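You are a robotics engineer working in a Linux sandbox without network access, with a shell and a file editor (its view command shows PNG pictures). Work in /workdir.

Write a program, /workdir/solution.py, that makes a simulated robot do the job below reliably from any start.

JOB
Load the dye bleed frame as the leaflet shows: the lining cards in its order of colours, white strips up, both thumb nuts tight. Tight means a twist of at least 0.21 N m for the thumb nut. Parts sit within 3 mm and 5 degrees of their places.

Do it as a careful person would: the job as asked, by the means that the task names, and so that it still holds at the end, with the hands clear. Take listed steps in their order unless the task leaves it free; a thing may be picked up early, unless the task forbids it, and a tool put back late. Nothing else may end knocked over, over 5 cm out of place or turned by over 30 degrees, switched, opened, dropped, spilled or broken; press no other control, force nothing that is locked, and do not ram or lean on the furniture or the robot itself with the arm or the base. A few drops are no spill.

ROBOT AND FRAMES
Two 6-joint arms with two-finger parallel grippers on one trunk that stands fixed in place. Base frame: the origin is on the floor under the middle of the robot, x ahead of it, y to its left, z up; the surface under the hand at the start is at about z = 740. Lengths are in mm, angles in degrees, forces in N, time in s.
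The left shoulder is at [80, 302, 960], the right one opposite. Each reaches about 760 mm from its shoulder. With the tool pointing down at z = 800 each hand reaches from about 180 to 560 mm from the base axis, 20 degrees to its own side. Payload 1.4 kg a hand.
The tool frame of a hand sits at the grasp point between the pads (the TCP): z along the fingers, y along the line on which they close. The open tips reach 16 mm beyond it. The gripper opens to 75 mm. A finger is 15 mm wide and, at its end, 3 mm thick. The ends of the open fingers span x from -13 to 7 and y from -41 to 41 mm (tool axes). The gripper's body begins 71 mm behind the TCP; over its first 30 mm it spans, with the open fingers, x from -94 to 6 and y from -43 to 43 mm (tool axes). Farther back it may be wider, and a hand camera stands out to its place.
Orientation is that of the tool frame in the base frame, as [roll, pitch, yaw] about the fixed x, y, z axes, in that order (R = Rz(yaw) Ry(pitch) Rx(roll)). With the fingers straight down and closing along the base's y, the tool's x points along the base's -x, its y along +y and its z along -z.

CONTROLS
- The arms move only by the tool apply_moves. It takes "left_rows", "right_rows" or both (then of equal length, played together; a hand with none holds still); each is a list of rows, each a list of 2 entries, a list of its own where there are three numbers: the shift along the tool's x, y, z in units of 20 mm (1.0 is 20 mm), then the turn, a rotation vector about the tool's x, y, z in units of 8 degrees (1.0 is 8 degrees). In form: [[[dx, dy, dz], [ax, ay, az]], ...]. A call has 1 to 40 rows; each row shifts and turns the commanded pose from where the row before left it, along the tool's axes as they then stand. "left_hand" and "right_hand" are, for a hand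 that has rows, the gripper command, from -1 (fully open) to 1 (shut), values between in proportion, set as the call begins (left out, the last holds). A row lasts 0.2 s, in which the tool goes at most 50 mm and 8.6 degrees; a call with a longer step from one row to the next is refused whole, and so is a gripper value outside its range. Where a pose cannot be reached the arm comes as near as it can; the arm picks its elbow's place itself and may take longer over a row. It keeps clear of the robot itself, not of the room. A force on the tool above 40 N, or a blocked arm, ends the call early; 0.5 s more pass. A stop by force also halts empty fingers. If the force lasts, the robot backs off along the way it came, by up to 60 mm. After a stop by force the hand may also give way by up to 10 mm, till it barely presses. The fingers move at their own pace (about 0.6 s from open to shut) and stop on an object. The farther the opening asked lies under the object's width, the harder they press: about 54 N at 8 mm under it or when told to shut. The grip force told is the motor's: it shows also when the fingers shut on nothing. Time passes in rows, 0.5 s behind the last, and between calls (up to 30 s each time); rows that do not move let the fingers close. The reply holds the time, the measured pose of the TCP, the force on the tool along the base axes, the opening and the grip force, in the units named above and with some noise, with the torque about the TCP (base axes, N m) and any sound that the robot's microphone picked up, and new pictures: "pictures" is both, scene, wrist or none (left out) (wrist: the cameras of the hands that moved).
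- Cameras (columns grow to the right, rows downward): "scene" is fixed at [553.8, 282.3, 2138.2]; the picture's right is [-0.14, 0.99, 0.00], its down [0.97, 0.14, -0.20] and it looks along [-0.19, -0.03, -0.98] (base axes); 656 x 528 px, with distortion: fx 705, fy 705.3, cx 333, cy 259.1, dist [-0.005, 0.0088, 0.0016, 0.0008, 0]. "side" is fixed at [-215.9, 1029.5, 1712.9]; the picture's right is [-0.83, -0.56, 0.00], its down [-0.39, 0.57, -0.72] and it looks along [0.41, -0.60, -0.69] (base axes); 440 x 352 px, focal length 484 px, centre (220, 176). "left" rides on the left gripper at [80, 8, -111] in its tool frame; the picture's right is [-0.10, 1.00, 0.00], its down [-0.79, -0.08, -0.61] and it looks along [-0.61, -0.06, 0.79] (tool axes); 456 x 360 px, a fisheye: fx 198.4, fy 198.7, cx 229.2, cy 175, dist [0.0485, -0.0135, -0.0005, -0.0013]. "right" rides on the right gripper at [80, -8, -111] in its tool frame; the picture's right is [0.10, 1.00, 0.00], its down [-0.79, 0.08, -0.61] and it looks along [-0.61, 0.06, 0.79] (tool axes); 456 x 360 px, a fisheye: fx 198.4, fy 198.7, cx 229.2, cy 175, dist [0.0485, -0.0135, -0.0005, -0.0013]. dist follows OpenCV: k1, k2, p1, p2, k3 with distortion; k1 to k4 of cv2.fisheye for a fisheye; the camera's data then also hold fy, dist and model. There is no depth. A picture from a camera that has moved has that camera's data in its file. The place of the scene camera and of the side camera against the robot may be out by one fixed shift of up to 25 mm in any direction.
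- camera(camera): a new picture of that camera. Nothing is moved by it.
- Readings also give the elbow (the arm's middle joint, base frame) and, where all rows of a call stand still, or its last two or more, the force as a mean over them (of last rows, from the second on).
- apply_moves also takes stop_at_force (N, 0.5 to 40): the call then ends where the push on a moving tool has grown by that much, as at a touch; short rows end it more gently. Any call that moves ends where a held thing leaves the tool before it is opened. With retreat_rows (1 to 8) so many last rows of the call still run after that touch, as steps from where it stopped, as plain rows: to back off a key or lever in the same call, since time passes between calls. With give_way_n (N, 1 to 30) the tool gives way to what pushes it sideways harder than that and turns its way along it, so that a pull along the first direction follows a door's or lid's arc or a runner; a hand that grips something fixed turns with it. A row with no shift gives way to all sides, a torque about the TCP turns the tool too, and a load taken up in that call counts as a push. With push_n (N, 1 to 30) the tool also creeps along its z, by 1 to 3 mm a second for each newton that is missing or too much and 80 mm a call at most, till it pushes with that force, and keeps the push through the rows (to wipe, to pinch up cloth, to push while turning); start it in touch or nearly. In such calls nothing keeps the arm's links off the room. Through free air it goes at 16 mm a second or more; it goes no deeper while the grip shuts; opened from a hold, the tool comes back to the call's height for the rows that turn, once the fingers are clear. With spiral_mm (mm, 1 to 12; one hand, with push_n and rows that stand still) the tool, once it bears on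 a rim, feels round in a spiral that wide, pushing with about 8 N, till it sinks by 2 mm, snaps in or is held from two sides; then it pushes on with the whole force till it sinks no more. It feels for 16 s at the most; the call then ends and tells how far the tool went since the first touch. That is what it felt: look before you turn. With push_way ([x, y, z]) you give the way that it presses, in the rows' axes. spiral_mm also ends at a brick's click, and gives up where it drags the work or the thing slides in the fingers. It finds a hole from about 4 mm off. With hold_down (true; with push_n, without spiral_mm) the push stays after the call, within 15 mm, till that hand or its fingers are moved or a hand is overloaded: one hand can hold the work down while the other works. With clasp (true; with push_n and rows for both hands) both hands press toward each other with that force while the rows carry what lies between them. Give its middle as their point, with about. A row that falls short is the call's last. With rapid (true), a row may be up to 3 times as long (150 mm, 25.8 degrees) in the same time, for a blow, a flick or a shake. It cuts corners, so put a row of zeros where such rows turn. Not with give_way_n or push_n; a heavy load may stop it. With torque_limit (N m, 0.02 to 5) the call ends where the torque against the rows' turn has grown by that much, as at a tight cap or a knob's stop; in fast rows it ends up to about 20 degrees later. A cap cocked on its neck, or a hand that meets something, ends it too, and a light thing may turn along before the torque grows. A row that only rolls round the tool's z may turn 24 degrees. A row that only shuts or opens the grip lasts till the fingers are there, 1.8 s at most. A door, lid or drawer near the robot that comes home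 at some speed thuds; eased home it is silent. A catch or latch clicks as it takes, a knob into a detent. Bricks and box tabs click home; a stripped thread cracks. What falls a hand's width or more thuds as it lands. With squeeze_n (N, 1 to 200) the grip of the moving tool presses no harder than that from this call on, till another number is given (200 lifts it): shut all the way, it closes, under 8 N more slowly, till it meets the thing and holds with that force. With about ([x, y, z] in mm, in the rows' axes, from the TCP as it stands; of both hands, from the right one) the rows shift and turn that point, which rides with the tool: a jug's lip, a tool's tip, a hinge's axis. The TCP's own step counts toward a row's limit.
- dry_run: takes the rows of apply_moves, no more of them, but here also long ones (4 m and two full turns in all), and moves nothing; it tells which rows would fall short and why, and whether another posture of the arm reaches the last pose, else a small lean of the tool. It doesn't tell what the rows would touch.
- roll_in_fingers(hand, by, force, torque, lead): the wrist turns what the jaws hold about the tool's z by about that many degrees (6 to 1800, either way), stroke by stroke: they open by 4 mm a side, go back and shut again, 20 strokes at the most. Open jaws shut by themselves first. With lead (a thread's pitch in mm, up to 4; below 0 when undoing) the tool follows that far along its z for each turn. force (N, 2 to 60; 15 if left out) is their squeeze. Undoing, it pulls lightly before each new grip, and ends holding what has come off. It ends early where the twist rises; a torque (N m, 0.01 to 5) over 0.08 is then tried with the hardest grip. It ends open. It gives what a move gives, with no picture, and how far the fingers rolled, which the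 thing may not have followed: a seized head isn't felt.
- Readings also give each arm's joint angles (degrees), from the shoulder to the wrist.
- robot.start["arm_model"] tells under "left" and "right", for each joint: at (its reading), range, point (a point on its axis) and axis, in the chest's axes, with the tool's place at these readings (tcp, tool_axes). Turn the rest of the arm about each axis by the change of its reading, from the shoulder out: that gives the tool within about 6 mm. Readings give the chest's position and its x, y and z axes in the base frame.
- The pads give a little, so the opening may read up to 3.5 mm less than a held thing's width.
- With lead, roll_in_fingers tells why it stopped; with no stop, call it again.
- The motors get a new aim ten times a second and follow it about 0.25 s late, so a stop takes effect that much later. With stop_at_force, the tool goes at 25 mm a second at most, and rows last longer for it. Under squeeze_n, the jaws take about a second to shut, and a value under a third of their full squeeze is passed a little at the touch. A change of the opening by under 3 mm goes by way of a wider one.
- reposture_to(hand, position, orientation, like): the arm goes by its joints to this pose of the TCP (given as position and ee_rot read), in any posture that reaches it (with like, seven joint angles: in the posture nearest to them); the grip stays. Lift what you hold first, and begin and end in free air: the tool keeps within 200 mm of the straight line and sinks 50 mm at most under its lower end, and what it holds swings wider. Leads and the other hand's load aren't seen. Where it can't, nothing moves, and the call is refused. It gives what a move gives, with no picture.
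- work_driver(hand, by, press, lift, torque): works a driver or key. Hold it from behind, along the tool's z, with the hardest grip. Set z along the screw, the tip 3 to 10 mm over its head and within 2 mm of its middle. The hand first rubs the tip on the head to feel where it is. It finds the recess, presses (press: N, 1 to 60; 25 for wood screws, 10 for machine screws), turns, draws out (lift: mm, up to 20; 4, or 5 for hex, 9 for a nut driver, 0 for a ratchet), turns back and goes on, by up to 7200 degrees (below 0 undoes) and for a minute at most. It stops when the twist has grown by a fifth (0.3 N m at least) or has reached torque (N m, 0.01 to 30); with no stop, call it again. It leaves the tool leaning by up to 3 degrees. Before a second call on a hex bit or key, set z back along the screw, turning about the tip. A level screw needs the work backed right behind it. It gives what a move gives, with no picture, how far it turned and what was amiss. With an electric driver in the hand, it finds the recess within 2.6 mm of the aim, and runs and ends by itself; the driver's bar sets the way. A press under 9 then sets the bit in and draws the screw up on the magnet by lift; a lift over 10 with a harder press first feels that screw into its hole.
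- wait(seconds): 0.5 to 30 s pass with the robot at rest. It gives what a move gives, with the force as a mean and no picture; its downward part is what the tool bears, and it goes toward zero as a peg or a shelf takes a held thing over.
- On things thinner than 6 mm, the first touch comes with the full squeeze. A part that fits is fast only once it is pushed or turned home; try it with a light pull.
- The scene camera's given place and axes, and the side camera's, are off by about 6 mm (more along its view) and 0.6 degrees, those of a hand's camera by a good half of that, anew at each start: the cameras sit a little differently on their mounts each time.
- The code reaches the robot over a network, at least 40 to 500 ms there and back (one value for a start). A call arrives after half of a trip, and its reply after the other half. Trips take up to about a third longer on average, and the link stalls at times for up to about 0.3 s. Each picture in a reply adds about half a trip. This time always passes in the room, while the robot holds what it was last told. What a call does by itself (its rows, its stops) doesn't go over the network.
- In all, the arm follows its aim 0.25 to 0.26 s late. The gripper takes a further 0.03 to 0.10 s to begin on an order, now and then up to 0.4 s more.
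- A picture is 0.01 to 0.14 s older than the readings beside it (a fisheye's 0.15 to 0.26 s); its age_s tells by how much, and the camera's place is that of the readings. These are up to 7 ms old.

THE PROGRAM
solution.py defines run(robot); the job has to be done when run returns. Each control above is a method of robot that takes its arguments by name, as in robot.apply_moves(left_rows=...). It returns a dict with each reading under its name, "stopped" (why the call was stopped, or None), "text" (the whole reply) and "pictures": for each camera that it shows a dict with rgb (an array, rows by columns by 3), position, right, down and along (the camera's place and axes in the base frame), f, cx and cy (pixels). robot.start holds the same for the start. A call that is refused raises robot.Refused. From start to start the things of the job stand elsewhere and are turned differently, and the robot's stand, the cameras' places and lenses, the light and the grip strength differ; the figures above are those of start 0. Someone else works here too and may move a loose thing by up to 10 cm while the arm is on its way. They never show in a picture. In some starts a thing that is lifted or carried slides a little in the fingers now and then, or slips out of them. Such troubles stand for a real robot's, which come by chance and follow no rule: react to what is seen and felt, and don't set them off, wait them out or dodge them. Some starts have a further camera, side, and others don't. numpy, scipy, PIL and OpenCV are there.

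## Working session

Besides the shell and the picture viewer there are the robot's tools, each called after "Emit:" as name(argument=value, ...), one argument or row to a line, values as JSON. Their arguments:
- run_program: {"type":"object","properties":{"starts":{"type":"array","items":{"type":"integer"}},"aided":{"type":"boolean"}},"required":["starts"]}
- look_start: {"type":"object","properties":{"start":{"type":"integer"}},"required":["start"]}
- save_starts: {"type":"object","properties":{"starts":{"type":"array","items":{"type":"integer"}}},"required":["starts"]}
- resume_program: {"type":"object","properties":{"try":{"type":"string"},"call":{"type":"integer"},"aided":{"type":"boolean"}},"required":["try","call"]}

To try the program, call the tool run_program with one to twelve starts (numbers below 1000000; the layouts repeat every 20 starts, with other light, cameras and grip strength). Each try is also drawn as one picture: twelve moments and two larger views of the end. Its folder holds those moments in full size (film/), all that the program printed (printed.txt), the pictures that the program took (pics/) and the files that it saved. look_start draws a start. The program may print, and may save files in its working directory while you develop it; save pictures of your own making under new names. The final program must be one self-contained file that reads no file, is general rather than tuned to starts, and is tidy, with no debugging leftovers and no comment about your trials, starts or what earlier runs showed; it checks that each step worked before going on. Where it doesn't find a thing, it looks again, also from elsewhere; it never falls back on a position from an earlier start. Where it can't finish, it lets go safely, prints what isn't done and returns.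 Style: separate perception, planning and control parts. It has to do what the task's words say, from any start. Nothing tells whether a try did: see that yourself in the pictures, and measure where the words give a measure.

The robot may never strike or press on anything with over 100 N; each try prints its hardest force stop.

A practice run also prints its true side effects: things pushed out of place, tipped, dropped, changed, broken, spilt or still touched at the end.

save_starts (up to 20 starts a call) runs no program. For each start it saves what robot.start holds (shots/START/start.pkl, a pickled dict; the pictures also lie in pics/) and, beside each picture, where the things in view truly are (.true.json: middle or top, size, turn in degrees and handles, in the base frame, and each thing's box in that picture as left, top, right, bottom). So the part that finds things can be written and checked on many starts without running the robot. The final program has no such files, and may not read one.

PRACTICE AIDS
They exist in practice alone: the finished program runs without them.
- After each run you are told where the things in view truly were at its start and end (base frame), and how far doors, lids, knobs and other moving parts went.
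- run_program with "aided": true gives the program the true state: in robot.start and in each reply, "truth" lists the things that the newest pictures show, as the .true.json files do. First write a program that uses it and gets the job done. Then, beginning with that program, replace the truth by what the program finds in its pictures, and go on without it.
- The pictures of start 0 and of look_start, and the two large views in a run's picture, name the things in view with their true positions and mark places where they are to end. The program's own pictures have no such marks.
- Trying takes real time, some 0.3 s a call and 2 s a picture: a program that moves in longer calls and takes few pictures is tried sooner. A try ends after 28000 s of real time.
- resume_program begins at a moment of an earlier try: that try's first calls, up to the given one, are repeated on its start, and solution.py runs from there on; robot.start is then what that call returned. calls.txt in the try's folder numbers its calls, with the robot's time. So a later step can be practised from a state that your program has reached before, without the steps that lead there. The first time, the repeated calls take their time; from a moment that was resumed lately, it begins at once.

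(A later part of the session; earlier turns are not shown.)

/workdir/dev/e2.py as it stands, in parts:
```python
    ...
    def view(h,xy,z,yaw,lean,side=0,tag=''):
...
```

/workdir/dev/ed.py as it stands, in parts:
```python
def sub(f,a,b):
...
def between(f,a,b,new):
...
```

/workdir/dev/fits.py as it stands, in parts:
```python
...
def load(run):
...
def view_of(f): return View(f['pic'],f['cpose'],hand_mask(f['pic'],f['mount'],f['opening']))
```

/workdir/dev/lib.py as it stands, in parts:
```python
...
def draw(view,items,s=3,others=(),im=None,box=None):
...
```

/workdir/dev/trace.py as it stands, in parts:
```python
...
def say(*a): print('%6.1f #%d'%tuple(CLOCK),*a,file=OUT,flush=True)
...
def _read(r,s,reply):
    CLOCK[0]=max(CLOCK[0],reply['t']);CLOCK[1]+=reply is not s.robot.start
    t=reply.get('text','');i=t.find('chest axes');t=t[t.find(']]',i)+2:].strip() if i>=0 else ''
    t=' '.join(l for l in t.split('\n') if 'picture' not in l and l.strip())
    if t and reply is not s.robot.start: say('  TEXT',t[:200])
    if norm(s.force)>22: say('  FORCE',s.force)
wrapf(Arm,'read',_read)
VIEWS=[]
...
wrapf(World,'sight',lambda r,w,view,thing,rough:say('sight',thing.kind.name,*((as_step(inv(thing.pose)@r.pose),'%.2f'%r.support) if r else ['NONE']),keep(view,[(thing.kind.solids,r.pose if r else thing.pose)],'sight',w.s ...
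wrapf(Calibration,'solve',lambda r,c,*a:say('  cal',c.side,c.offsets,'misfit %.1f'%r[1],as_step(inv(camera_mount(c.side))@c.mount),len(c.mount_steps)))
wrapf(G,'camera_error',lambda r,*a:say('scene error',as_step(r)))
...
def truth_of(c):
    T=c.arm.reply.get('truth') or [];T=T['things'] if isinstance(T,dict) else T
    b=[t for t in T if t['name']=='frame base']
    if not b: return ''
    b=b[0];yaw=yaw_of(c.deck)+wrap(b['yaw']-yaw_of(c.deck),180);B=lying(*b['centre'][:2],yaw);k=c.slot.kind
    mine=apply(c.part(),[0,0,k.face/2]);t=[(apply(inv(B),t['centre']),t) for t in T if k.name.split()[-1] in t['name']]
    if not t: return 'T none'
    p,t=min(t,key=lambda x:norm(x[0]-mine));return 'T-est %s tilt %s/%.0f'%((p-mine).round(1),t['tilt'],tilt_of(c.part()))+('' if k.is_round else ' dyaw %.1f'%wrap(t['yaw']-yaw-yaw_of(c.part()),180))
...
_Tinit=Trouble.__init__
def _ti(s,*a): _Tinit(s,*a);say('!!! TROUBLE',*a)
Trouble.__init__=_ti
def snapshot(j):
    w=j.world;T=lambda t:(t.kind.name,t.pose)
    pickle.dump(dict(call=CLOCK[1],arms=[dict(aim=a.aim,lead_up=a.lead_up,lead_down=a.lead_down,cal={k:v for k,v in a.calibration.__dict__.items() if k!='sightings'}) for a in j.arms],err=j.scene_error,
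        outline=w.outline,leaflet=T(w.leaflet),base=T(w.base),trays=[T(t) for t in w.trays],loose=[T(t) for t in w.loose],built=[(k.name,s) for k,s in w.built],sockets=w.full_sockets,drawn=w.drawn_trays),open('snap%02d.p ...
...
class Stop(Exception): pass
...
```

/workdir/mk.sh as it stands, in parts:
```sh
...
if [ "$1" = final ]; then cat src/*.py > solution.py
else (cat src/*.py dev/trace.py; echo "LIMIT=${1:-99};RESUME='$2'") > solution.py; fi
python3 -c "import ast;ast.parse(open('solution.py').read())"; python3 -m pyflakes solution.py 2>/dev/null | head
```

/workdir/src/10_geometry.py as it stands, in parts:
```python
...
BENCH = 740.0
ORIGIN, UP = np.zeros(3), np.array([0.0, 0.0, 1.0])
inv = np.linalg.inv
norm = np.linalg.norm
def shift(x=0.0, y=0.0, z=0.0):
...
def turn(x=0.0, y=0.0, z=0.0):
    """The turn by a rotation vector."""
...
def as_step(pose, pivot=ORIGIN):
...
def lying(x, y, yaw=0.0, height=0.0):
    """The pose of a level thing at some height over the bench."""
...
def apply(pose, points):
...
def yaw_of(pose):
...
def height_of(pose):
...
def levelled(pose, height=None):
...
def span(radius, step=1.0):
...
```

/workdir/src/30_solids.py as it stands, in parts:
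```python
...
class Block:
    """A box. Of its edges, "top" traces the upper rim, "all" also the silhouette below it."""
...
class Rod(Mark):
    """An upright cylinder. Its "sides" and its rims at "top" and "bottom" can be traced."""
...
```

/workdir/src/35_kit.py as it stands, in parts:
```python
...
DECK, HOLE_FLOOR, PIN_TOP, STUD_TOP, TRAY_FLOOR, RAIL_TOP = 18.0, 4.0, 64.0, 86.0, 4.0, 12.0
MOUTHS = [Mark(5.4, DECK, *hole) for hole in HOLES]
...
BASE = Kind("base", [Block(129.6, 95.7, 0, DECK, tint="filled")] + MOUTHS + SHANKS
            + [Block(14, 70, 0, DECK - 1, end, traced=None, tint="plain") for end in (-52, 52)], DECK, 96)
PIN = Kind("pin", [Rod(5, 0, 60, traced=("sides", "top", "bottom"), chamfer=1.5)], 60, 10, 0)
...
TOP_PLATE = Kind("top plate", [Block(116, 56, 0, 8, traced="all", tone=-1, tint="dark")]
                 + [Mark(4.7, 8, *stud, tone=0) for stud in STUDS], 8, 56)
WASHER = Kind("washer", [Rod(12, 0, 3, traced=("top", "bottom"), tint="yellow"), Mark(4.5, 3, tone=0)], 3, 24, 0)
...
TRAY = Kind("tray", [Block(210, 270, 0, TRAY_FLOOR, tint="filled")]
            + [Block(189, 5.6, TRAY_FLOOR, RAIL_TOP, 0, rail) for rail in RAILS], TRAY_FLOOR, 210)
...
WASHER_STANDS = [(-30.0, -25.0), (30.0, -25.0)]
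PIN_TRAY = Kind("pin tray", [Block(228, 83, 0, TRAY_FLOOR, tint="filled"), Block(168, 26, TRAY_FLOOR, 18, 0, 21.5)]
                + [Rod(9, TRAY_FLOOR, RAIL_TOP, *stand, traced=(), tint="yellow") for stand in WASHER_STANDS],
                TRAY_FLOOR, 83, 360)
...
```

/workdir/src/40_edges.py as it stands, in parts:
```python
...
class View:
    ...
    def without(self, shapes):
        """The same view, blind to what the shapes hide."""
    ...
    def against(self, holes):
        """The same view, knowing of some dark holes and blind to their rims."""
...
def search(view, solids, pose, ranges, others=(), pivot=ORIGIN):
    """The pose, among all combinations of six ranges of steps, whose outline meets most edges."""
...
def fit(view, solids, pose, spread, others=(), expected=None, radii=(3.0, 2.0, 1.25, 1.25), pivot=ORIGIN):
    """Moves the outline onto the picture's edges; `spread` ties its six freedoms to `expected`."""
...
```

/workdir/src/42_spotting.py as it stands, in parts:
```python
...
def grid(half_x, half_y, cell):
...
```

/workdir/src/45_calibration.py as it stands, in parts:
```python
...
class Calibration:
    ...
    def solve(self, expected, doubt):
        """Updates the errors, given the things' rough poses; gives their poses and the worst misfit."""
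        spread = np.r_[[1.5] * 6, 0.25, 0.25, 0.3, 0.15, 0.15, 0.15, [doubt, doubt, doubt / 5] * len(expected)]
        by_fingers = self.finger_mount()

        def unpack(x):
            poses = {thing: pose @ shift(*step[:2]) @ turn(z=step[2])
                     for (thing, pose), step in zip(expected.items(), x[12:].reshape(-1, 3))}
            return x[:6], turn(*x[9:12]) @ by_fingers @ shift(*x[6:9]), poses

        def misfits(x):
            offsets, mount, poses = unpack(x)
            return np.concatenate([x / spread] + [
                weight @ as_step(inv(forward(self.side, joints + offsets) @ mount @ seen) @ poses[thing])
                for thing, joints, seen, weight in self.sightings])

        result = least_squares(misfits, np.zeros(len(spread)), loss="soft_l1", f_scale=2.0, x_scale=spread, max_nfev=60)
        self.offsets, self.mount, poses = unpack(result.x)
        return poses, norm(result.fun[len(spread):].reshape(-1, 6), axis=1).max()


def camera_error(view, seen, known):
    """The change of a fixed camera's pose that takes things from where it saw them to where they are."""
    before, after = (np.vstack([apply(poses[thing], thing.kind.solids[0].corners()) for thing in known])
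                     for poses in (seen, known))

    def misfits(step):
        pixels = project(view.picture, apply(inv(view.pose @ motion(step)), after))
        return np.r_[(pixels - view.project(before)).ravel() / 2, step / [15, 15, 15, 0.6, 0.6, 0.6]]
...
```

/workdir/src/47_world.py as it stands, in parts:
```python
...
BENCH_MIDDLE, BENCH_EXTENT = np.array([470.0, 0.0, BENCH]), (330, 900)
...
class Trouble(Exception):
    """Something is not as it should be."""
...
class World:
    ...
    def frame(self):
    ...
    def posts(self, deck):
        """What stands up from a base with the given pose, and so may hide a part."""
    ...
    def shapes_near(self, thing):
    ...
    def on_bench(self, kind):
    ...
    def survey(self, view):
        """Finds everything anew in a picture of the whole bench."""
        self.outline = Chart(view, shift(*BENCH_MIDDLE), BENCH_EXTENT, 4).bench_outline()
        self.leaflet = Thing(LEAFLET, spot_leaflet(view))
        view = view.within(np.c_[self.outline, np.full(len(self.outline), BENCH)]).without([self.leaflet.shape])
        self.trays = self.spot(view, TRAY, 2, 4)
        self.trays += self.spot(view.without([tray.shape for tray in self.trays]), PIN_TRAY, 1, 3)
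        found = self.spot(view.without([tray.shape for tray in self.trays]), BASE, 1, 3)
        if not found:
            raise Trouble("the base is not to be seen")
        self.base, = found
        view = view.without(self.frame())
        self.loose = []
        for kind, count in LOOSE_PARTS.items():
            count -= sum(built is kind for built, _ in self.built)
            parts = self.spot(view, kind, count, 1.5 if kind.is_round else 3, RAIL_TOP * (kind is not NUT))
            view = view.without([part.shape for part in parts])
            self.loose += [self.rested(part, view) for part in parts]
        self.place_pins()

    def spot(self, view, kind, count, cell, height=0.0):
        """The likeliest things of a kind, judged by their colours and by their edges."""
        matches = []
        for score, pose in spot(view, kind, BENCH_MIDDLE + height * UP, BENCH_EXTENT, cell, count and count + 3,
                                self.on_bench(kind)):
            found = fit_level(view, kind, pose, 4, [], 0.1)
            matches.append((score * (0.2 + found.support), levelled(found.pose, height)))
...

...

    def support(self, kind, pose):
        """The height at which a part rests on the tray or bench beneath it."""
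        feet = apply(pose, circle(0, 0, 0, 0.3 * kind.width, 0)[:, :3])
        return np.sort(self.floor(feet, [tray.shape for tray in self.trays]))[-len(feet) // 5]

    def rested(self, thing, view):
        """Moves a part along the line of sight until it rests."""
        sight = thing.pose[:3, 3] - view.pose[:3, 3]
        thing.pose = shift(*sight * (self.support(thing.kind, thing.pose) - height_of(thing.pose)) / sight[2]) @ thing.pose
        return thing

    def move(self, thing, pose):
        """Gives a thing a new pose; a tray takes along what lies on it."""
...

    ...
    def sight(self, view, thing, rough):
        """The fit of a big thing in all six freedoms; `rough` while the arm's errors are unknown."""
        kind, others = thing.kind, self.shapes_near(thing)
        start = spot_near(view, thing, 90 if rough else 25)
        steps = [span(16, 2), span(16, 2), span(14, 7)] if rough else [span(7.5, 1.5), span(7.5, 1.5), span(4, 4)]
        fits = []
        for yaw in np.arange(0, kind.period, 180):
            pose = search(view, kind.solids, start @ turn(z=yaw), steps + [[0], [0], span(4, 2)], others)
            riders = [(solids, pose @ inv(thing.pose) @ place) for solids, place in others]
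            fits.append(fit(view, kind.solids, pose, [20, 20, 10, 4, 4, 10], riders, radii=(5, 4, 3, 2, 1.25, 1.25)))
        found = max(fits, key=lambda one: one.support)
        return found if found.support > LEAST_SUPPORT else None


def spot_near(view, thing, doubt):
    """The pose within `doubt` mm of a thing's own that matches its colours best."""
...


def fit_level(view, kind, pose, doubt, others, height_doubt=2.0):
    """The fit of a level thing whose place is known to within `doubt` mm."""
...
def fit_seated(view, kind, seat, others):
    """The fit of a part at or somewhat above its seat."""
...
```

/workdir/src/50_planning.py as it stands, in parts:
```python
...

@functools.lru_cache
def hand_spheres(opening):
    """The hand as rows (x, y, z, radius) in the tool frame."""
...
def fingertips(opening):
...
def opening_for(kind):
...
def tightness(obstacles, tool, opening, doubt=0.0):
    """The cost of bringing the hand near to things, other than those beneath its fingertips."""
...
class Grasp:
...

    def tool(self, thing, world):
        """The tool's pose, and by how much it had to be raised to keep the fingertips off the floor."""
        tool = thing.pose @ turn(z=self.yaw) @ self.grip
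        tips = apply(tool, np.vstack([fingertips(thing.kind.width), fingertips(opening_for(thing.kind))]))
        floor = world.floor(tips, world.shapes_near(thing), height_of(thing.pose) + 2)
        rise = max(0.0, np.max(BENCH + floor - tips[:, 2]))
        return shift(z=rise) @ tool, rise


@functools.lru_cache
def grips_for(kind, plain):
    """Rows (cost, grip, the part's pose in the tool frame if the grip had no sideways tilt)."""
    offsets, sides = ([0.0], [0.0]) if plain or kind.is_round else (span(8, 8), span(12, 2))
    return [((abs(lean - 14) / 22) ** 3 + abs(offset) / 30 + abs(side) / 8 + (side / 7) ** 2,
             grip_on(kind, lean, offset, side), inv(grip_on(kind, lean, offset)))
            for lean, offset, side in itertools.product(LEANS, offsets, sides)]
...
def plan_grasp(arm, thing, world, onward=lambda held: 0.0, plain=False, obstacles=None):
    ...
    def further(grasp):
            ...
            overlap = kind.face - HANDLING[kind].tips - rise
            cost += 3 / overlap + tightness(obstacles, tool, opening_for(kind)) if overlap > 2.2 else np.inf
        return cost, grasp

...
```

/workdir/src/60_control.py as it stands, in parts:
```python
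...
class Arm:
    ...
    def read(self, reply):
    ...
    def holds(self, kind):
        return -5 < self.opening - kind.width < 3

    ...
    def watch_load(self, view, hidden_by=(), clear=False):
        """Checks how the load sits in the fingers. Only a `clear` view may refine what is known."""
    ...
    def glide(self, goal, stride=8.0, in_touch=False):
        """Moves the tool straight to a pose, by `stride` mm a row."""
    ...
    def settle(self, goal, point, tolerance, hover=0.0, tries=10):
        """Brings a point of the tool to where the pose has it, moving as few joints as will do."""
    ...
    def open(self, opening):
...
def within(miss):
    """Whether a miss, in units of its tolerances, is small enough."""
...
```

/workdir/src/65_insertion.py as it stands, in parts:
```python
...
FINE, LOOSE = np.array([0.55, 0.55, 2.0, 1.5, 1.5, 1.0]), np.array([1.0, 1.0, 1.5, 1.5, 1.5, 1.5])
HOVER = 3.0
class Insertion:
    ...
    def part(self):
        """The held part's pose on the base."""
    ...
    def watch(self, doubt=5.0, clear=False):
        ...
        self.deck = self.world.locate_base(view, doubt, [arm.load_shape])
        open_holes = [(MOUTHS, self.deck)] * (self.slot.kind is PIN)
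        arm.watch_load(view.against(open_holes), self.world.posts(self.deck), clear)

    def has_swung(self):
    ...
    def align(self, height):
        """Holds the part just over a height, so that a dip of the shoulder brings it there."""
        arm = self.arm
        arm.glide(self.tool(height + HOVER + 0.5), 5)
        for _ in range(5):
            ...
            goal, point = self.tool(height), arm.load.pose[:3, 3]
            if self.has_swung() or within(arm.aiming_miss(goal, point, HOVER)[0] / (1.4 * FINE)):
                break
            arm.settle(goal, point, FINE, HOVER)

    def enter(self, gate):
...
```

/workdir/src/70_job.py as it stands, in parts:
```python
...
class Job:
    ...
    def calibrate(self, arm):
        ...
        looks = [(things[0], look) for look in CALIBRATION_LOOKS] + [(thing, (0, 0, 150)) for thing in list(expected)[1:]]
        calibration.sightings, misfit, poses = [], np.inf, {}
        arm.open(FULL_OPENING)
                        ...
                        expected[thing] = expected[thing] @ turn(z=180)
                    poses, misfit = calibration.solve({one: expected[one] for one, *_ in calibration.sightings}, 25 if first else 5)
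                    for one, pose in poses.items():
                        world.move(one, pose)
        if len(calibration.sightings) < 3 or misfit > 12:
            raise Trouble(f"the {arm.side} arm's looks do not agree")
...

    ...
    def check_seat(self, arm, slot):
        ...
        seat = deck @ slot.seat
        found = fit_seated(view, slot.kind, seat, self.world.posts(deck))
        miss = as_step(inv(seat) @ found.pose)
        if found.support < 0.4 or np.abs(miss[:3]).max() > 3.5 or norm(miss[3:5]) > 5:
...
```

View /workdir/tmp/a.png

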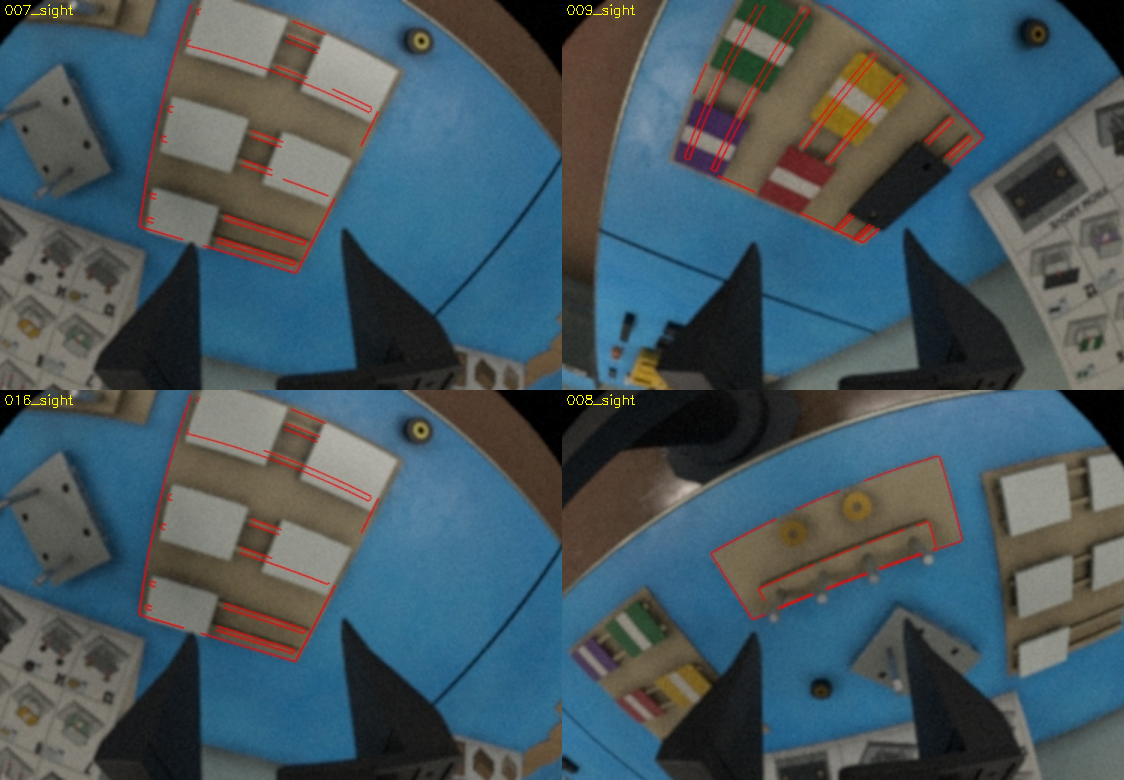

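```bash
cd /workdir && grep survey runs/018_start2/out.txt | head -1; python3 dev/v.py 018_start2 None 0.75 1 1
```

```text
  12.2 #4 survey [('base', 472, 276, 0), ('tray', 416, 494, 0), ('tray', 419, -73, 0), ('pin t', 310, 229, 0), ('red c', 419, -132, 12), ('green', 306, -30, 4), ('yello', 409, -21, 4), ('purpl', 316, -143, 4), ('top p', 516, -67, 12), ('plate', 520, 447, 12), ('plate', 419, 440, 12), ('plate', 318, 433, 12), ('plate', 411, 551, 12), ('plate', 311, 544, 12), ('thumb', 477, 152, 0), ('thumb', 240, 585, 0), ('washe', 286, 200, 12), ('washe', 283, 261, 12)] v001
```

View /workdir/tmp/a.png

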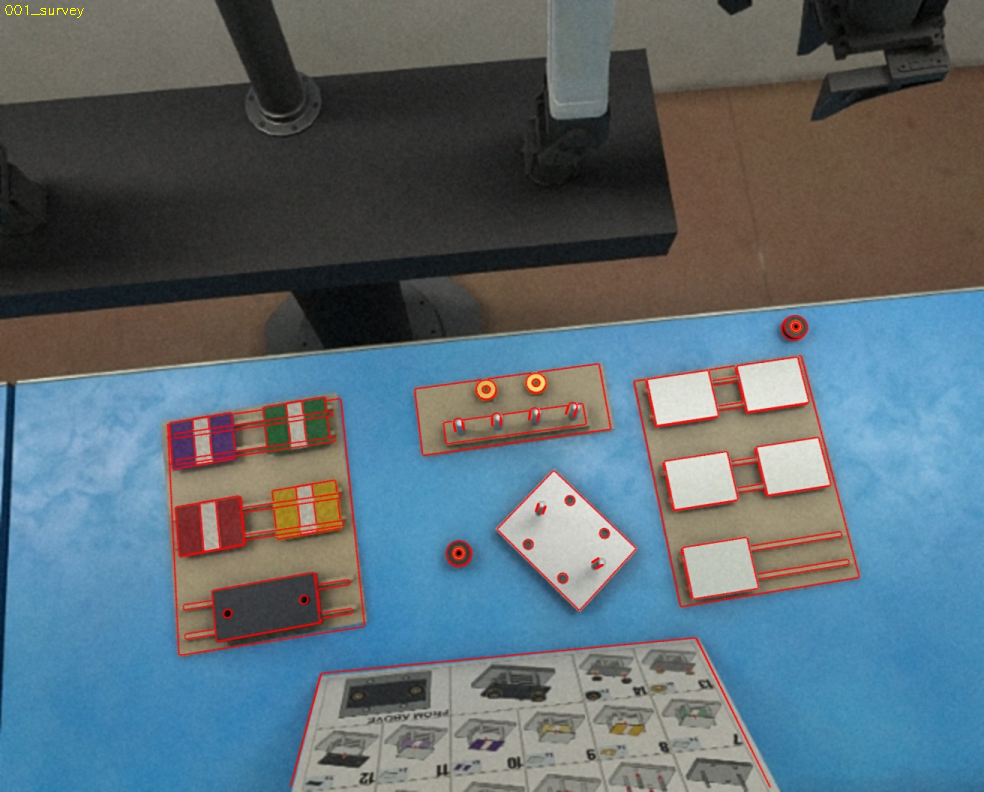

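```bash
cd /workdir && cat > tmp/t2.py <<'E'
exec(open('/workdir/dev/fits.py').read())
F=load('018_start15');f=F[285];v=view_of(f)
# stand size: try blocks under both washers
w=f['res'];tr=[p for s,p in f['others'] if s is PIN_TRAY.solids][0]
for L,W in ((12,26),(10,26),(14,26),(12,24)):
    ims=draw(v,[([Block(L,W,-8,0,traced='all')],lying(*w[:2,3],yaw_of(tr),height_of(w))),(WASHER.solids,w)],s=6,box=(260,240))
    globals().setdefault('A',[]).append(ims)
f=F[288];v=view_of(f);A.append(cv2.resize(v.rgb[50:90,310:353,::-1],(260,240),interpolation=cv2.INTER_CUBIC))
cv2.imwrite('/workdir/tmp/a.png',np.hstack(A))
E
rm -f tmp/a.png; python3 tmp/t2.py
```

```text
(no output)
```

View /workdir/tmp/a.png

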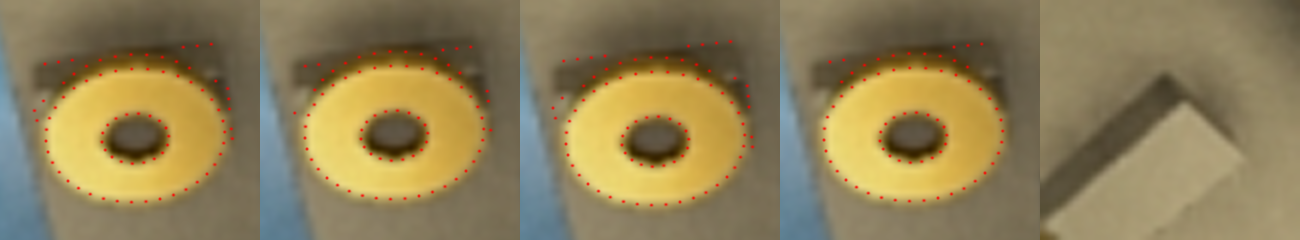

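```bash
cd /workdir && python3 - <<'E'
exec(open('/workdir/dev/ed.py').read())
sub('src/35_kit.py','''[Rod(9, TRAY_FLOOR, RAIL_TOP, *stand, traced=(), tint="yellow") for stand in WASHER_STANDS]''','''[Block(14, 26, TRAY_FLOOR, RAIL_TOP, *stand, traced=None, tint="yellow") for stand in WASHER_STANDS]''')
between('src/47_world.py','    def support(self, kind, pose):','    def rested(','''    def support(self, kind, pose):
        """The height at which a part rests on the tray or bench beneath it."""
        feet = apply(pose, grid(0.3 * kind.width, (0.2 if kind.is_round else 0.4) * kind.width, 2).reshape(-1, 3))
        return self.floor(feet, [tray.shape for tray in self.trays]).max()

''')
between('src/47_world.py','    def rested(self, thing, view):','    def move(','''    def rested(self, thing, view):
        thing.pose = along_sight(view, thing.pose, self.support(thing.kind, thing.pose))
        return thing

''')
sub('src/47_world.py','''def spot_near(view, thing, doubt):''','''def along_sight(view, pose, height):
    """A pose moved along the line of sight to some height."""
    sight = pose[:3, 3] - view.pose[:3, 3]
    return shift(*sight * (height - height_of(pose)) / sight[2]) @ pose


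def spot_near(view, thing, doubt):''')
between('src/47_world.py','        kind, others = thing.kind, self.shapes_near(thing)\n        start = spot_near','        found = max(fits','''        kind, others = thing.kind, self.shapes_near(thing)
        start = spot_near(view, thing, 90 if rough else 25)
        steps = [span(16, 2), span(16, 2), span(14, 7)] if rough else [span(7.5, 1.5), span(7.5, 1.5), span(4, 4)]

        def riders(pose):
            return [(solids, pose @ inv(thing.pose) @ place) for solids, place in others]

        fits = []
        for yaw in np.arange(0, kind.period, 180):
            pose = search(view, kind.solids, start @ turn(z=yaw), steps + [[0], [0], span(4, 2)], riders(start))
            fits.append(fit(view, kind.solids, pose, [20, 20, 10, 4, 4, 10], riders(pose), radii=(5, 4, 3, 2, 1.25, 1.25)))
''')
# survey: keep big things that are still there
between('src/47_world.py','''        self.trays = self.spot(view, TRAY, 2, 4)''','''        view = view.without(self.frame())''','''        fixtures = []
        for kind, count, cell in ((TRAY, 2, 4), (PIN_TRAY, 1, 3), (BASE, 1, 3)):
            known = [thing for thing in self.trays + [self.base] if thing and thing.kind is kind and self.stays(view, thing)]
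            others = view.without([thing.shape for thing in fixtures + known])
            fixtures += known + self.spot(others, kind, count - len(known), cell)
        if not fixtures or fixtures[-1].kind is not BASE:
            raise Trouble("the base is not to be seen")
        *self.trays, self.base = fixtures
''')
sub('src/47_world.py','''    def spot(self, view, kind, count, cell, height=0.0):''','''    def stays(self, view, thing):
        """Whether a big thing is still about where it was; its pose is brought up to date."""
        found = fit_level(view, thing.kind, thing.pose, 10, self.shapes_near(thing), 0.1)
        if found.support > 0.7:
            thing.pose = levelled(found.pose, 0.0)
        return found.support > 0.7

    def spot(self, view, kind, count, cell, height=0.0):''')
sub('src/47_world.py','''        matches = []
        for score, pose in spot(view, kind, BENCH_MIDDLE + height * UP, BENCH_EXTENT, cell, count and count + 3,
                                self.on_bench(kind)):
''','''        if not count:
            return []
        matches = []
        for score, pose in spot(view, kind, BENCH_MIDDLE + height * UP, BENCH_EXTENT, cell, count + 3, self.on_bench(kind)):
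''')
# calibration: drop outliers
sub('src/45_calibration.py','''        """Updates the errors, given the things' rough poses; gives their poses and the worst misfit."""
''','''        """Updates the errors, given the things' rough poses; gives their poses and each look's misfit."""
''')
sub('src/45_calibration.py','''.reshape(-1, 6), axis=1).max()
''','''.reshape(-1, 6), axis=1)

    def refine(self, expected, doubt):
        """Solves for the errors without the looks that disagree; gives the poses of the things seen."""
        while True:
            poses, misfits = self.solve({thing: expected[thing] for thing, *_ in self.sightings}, doubt)
            if misfits.max() < 8 or len(misfits) < 3:
                return poses
            del self.sightings[misfits.argmax()]
''')
sub('src/70_job.py','''poses, misfit = calibration.solve({one: expected[one] for one, *_ in calibration.sightings}, 25 if first else 5)''','''poses = calibration.refine(expected, 25 if first else 5)''')
sub('src/70_job.py','''calibration.sightings, misfit, poses = [], np.inf, {}''','''calibration.sightings, poses = [], {}''')
sub('src/70_job.py','''if len(calibration.sightings) < 3 or misfit > 12:''','''if len(calibration.sightings) < 4:''')
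sub('dev/trace.py',"'misfit %.1f'%r[1]","'misfit %.1f'%r[1].max()")
# grasp
between('src/50_planning.py','    def tool(self, thing, world):','@functools.lru_cache\ndef grips_for','''    def tool(self, thing, world):
        """The tool's pose, and by how much it had to be raised to keep the fingertips off the floor."""
        tool = thing.pose @ turn(z=self.yaw) @ self.grip
        tips, floor = self.footing(tool, thing, world)
        rise = max(0.0, np.max(BENCH + floor - tips[:, 2]))
        return shift(z=rise) @ tool, rise

    @staticmethod
    def footing(tool, thing, world):
        """The fingertips, shut and open, and the height of the floor beneath them."""
        tips = apply(tool, np.vstack([fingertips(thing.kind.width), fingertips(opening_for(thing.kind))]))
        return tips, world.floor(tips, world.shapes_near(thing), height_of(thing.pose) + 2)


''')
sub('src/50_planning.py','''            cost += 3 / overlap + tightness(obstacles, tool, opening_for(kind)) if overlap > 2.2 else np.inf
''','''            cost += 3 / overlap if overlap > 2.2 else np.inf
            cost += 3 * (rise > 0 and np.ptp(grasp.footing(tool, thing, world)[1]) > 1)
            cost += max(tightness(obstacles, tool, opening) for opening in (kind.width, opening_for(kind)))
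''')
sub('src/60_control.py','return -5 < self.opening - kind.width < 3','return -4 < self.opening - kind.width < 0.8')
sub('src/65_insertion.py','''        open_holes = [(MOUTHS, self.deck)] * (self.slot.kind is PIN)
        arm.watch_load(view.against(open_holes), self.world.posts(self.deck), clear)
''','''        if self.slot.kind is not PIN:
            arm.watch_load(view, self.world.posts(self.deck), clear)
        elif self.part()[2, 3] > DECK + 1:
            arm.watch_load(view.against([(MOUTHS, self.deck)]), self.world.posts(self.deck), clear)
''')
sub('src/65_insertion.py','''            arm.settle(goal, point, FINE, HOVER)
''','''            failures += not arm.settle(goal, point, FINE, HOVER)
''')
sub('src/65_insertion.py','''            if self.has_swung() or within(''','''            if failures > 1 or self.has_swung() or within(''')
sub('src/65_insertion.py','''        arm = self.arm
        arm.glide(self.tool(height + HOVER''','''        arm, failures = self.arm, 0
        arm.glide(self.tool(height + HOVER''')
sub('src/70_job.py','''        found = fit_seated(view, slot.kind, seat, self.world.posts(deck))
''','''        found = fit_seated(view, slot.kind, seat, self.world.posts(deck) + [(BASE.solids, deck)] * (slot.kind is PIN))
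''')
s=open('dev/trace.py').read()
s=s.replace("def _ti(s,*a): _Tinit(s,*a);say('!!! TROUBLE',*a)","""NT=[0]
def _ti(s,*a):
    _Tinit(s,*a);say('!!! TROUBLE',*a);NT[0]+=1
    if NT[0]>MAXT: raise Stop()
MAXT=3""")
s=s.replace("    if norm(s.force)>22: say('  FORCE',s.force)","    if norm(s.force)>22: say('  FORCE',s.force)\n    if CLOCK[0]>2300: raise Stop()")
s=s.replace("if k.name.split()[-1] in t['name']]","if k.name.split()[-1] in t['name'] and (k is TOP_PLATE)==('top' in t['name'])]")
open('dev/trace.py','w').write(s)
E
cat > tmp/t3.py <<'E'
exec(open('/workdir/dev/fits.py').read())
for run in sys.argv[1:]:
    F=load(run)
    for f in F.values():
        if f['tag']!='seated' or f['kind'] is not PIN: continue
        deck=f['others'][0][1];r=fit_seated(view_of(f),PIN,f['pose'],f['others']+[(BASE.solids,deck)])
        print(run,f['n'],as_step(inv(f['pose'])@r.pose),'%.2f %.0f'%(r.support,r.evidence))
E
python3 tmp/t3.py 018_start0 018_start10 018_start2 018_start15; cat dev/q8.py | head -30
```

```text
018_start0 26 [-0.27  0.9  -0.9  -0.06  0.51  0.  ] 0.75 9
018_start0 41 [ 0.03 -0.03 -0.03 -0.33 -0.14 -0.  ] 1.00 19
018_start0 74 [-0.86 -1.35 -1.28  0.31 -0.59 -0.  ] 0.98 20
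018_start10 30 [ 0.   -0.29  0.69  0.42  0.52  0.  ] 1.00 16
018_start10 45 [-1.15 -0.71 -0.5  -0.51  0.78  0.  ] 0.90 15
018_start10 62 [-0.75 -1.06 -0.48 -0.19  0.12  0.  ] 0.82 9
018_start2 53 [-0.84 -0.29  0.52 -0.64  0.    0.  ] 0.94 14
018_start15 26 [ 0.12 -0.28  0.85  0.86  0.4   0.  ] 0.92 14
018_start15 41 [-1.03 -0.93 -1.45 -0.04  0.5   0.  ] 1.00 21
018_start15 56 [-0.16  0.43  0.21  0.93 -0.21 -0.  ] 0.94 24
018_start15 71 [-0.22  0.98  1.09  0.43  0.33 -0.  ] 1.00 29
exec(open('/workdir/dev/lib.py').read())
SC=[]
def wspot(self, view, kind, count, cell, height=0.0):
        matches = []
        for score, pose in spot(view, kind, BENCH_MIDDLE + height * UP, BENCH_EXTENT, cell, count and count + 3,
                                self.on_bench(kind)):
            found = fit_level(view, kind, pose, 4, [], 0.1)
            matches.append((score * (0.2 + found.support), levelled(found.pose, height)))
        matches.sort(key=lambda match: -match[0]);SC.append(kind.name[:3]+' '+'/'.join('%.0f'%(100*f[0]) for f in matches[max(0,count-2):count+1]))
        return [Thing(kind, pose) for score, pose in matches[:count] if score > LEAST_MATCH]
World.spot=wspot
ims=[];Ws={}
for i in map(int,sys.argv[1:]):
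    s=start(i);p=s['pictures']['scene'];v=View(p,campose(p));t0=time.time();W=World();SC.clear()
    try: W.survey(v)
    except Trouble as e: print(i,e);continue
    print(i,'%.0fs'%(time.time()-t0),' '.join(SC),''.join(c[0] for c in read_leaflet(v,W.leaflet.pose) or '-'));Ws[i]=[(t.kind.name,t.pose) for t in [W.leaflet,W.base]+W.trays+W.loose],W.outline
    im=draw(v,W.shapes(),2);c=(v.project(W.base.pose[:3,3]+[-80,-60,0])*2);ims.append(cv2.getRectSubPix(im,(1000,600),tuple(map(float,c))))
mont(ims[:4],'tmp/a.png',.8,2);pickle.dump(Ws,open('tmp/worlds.pkl','wb'))
```

```bash
cd /workdir && ls && cat mk.sh && wc -l src/*.py dev/trace.py && ls runs | tail -5
```

```text
dev
mk.sh
pics
runs
shots
solution.py
src
start0
tmp
#!/bin/sh
# mk.sh final | mk.sh [LIMIT [SNAPSHOT]]
cd /workdir
if [ "$1" = final ]; then cat src/*.py > solution.py
else (cat src/*.py dev/trace.py; echo "LIMIT=${1:-99};RESUME='$2'") > solution.py; fi
python3 -c "import ast;ast.parse(open('solution.py').read())"; python3 -m pyflakes solution.py 2>/dev/null | head
    83 src/10_geometry.py
    77 src/20_arm_model.py
   129 src/30_solids.py
    49 src/35_kit.py
   227 src/40_edges.py
   101 src/42_spotting.py
    81 src/45_calibration.py
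   252 src/47_world.py
   360 src/50_planning.py
   190 src/60_control.py
    90 src/65_insertion.py
   344 src/70_job.py
   104 dev/trace.py
  2087 total
017_start10
018_start0
018_start10
018_start15
018_start2
```

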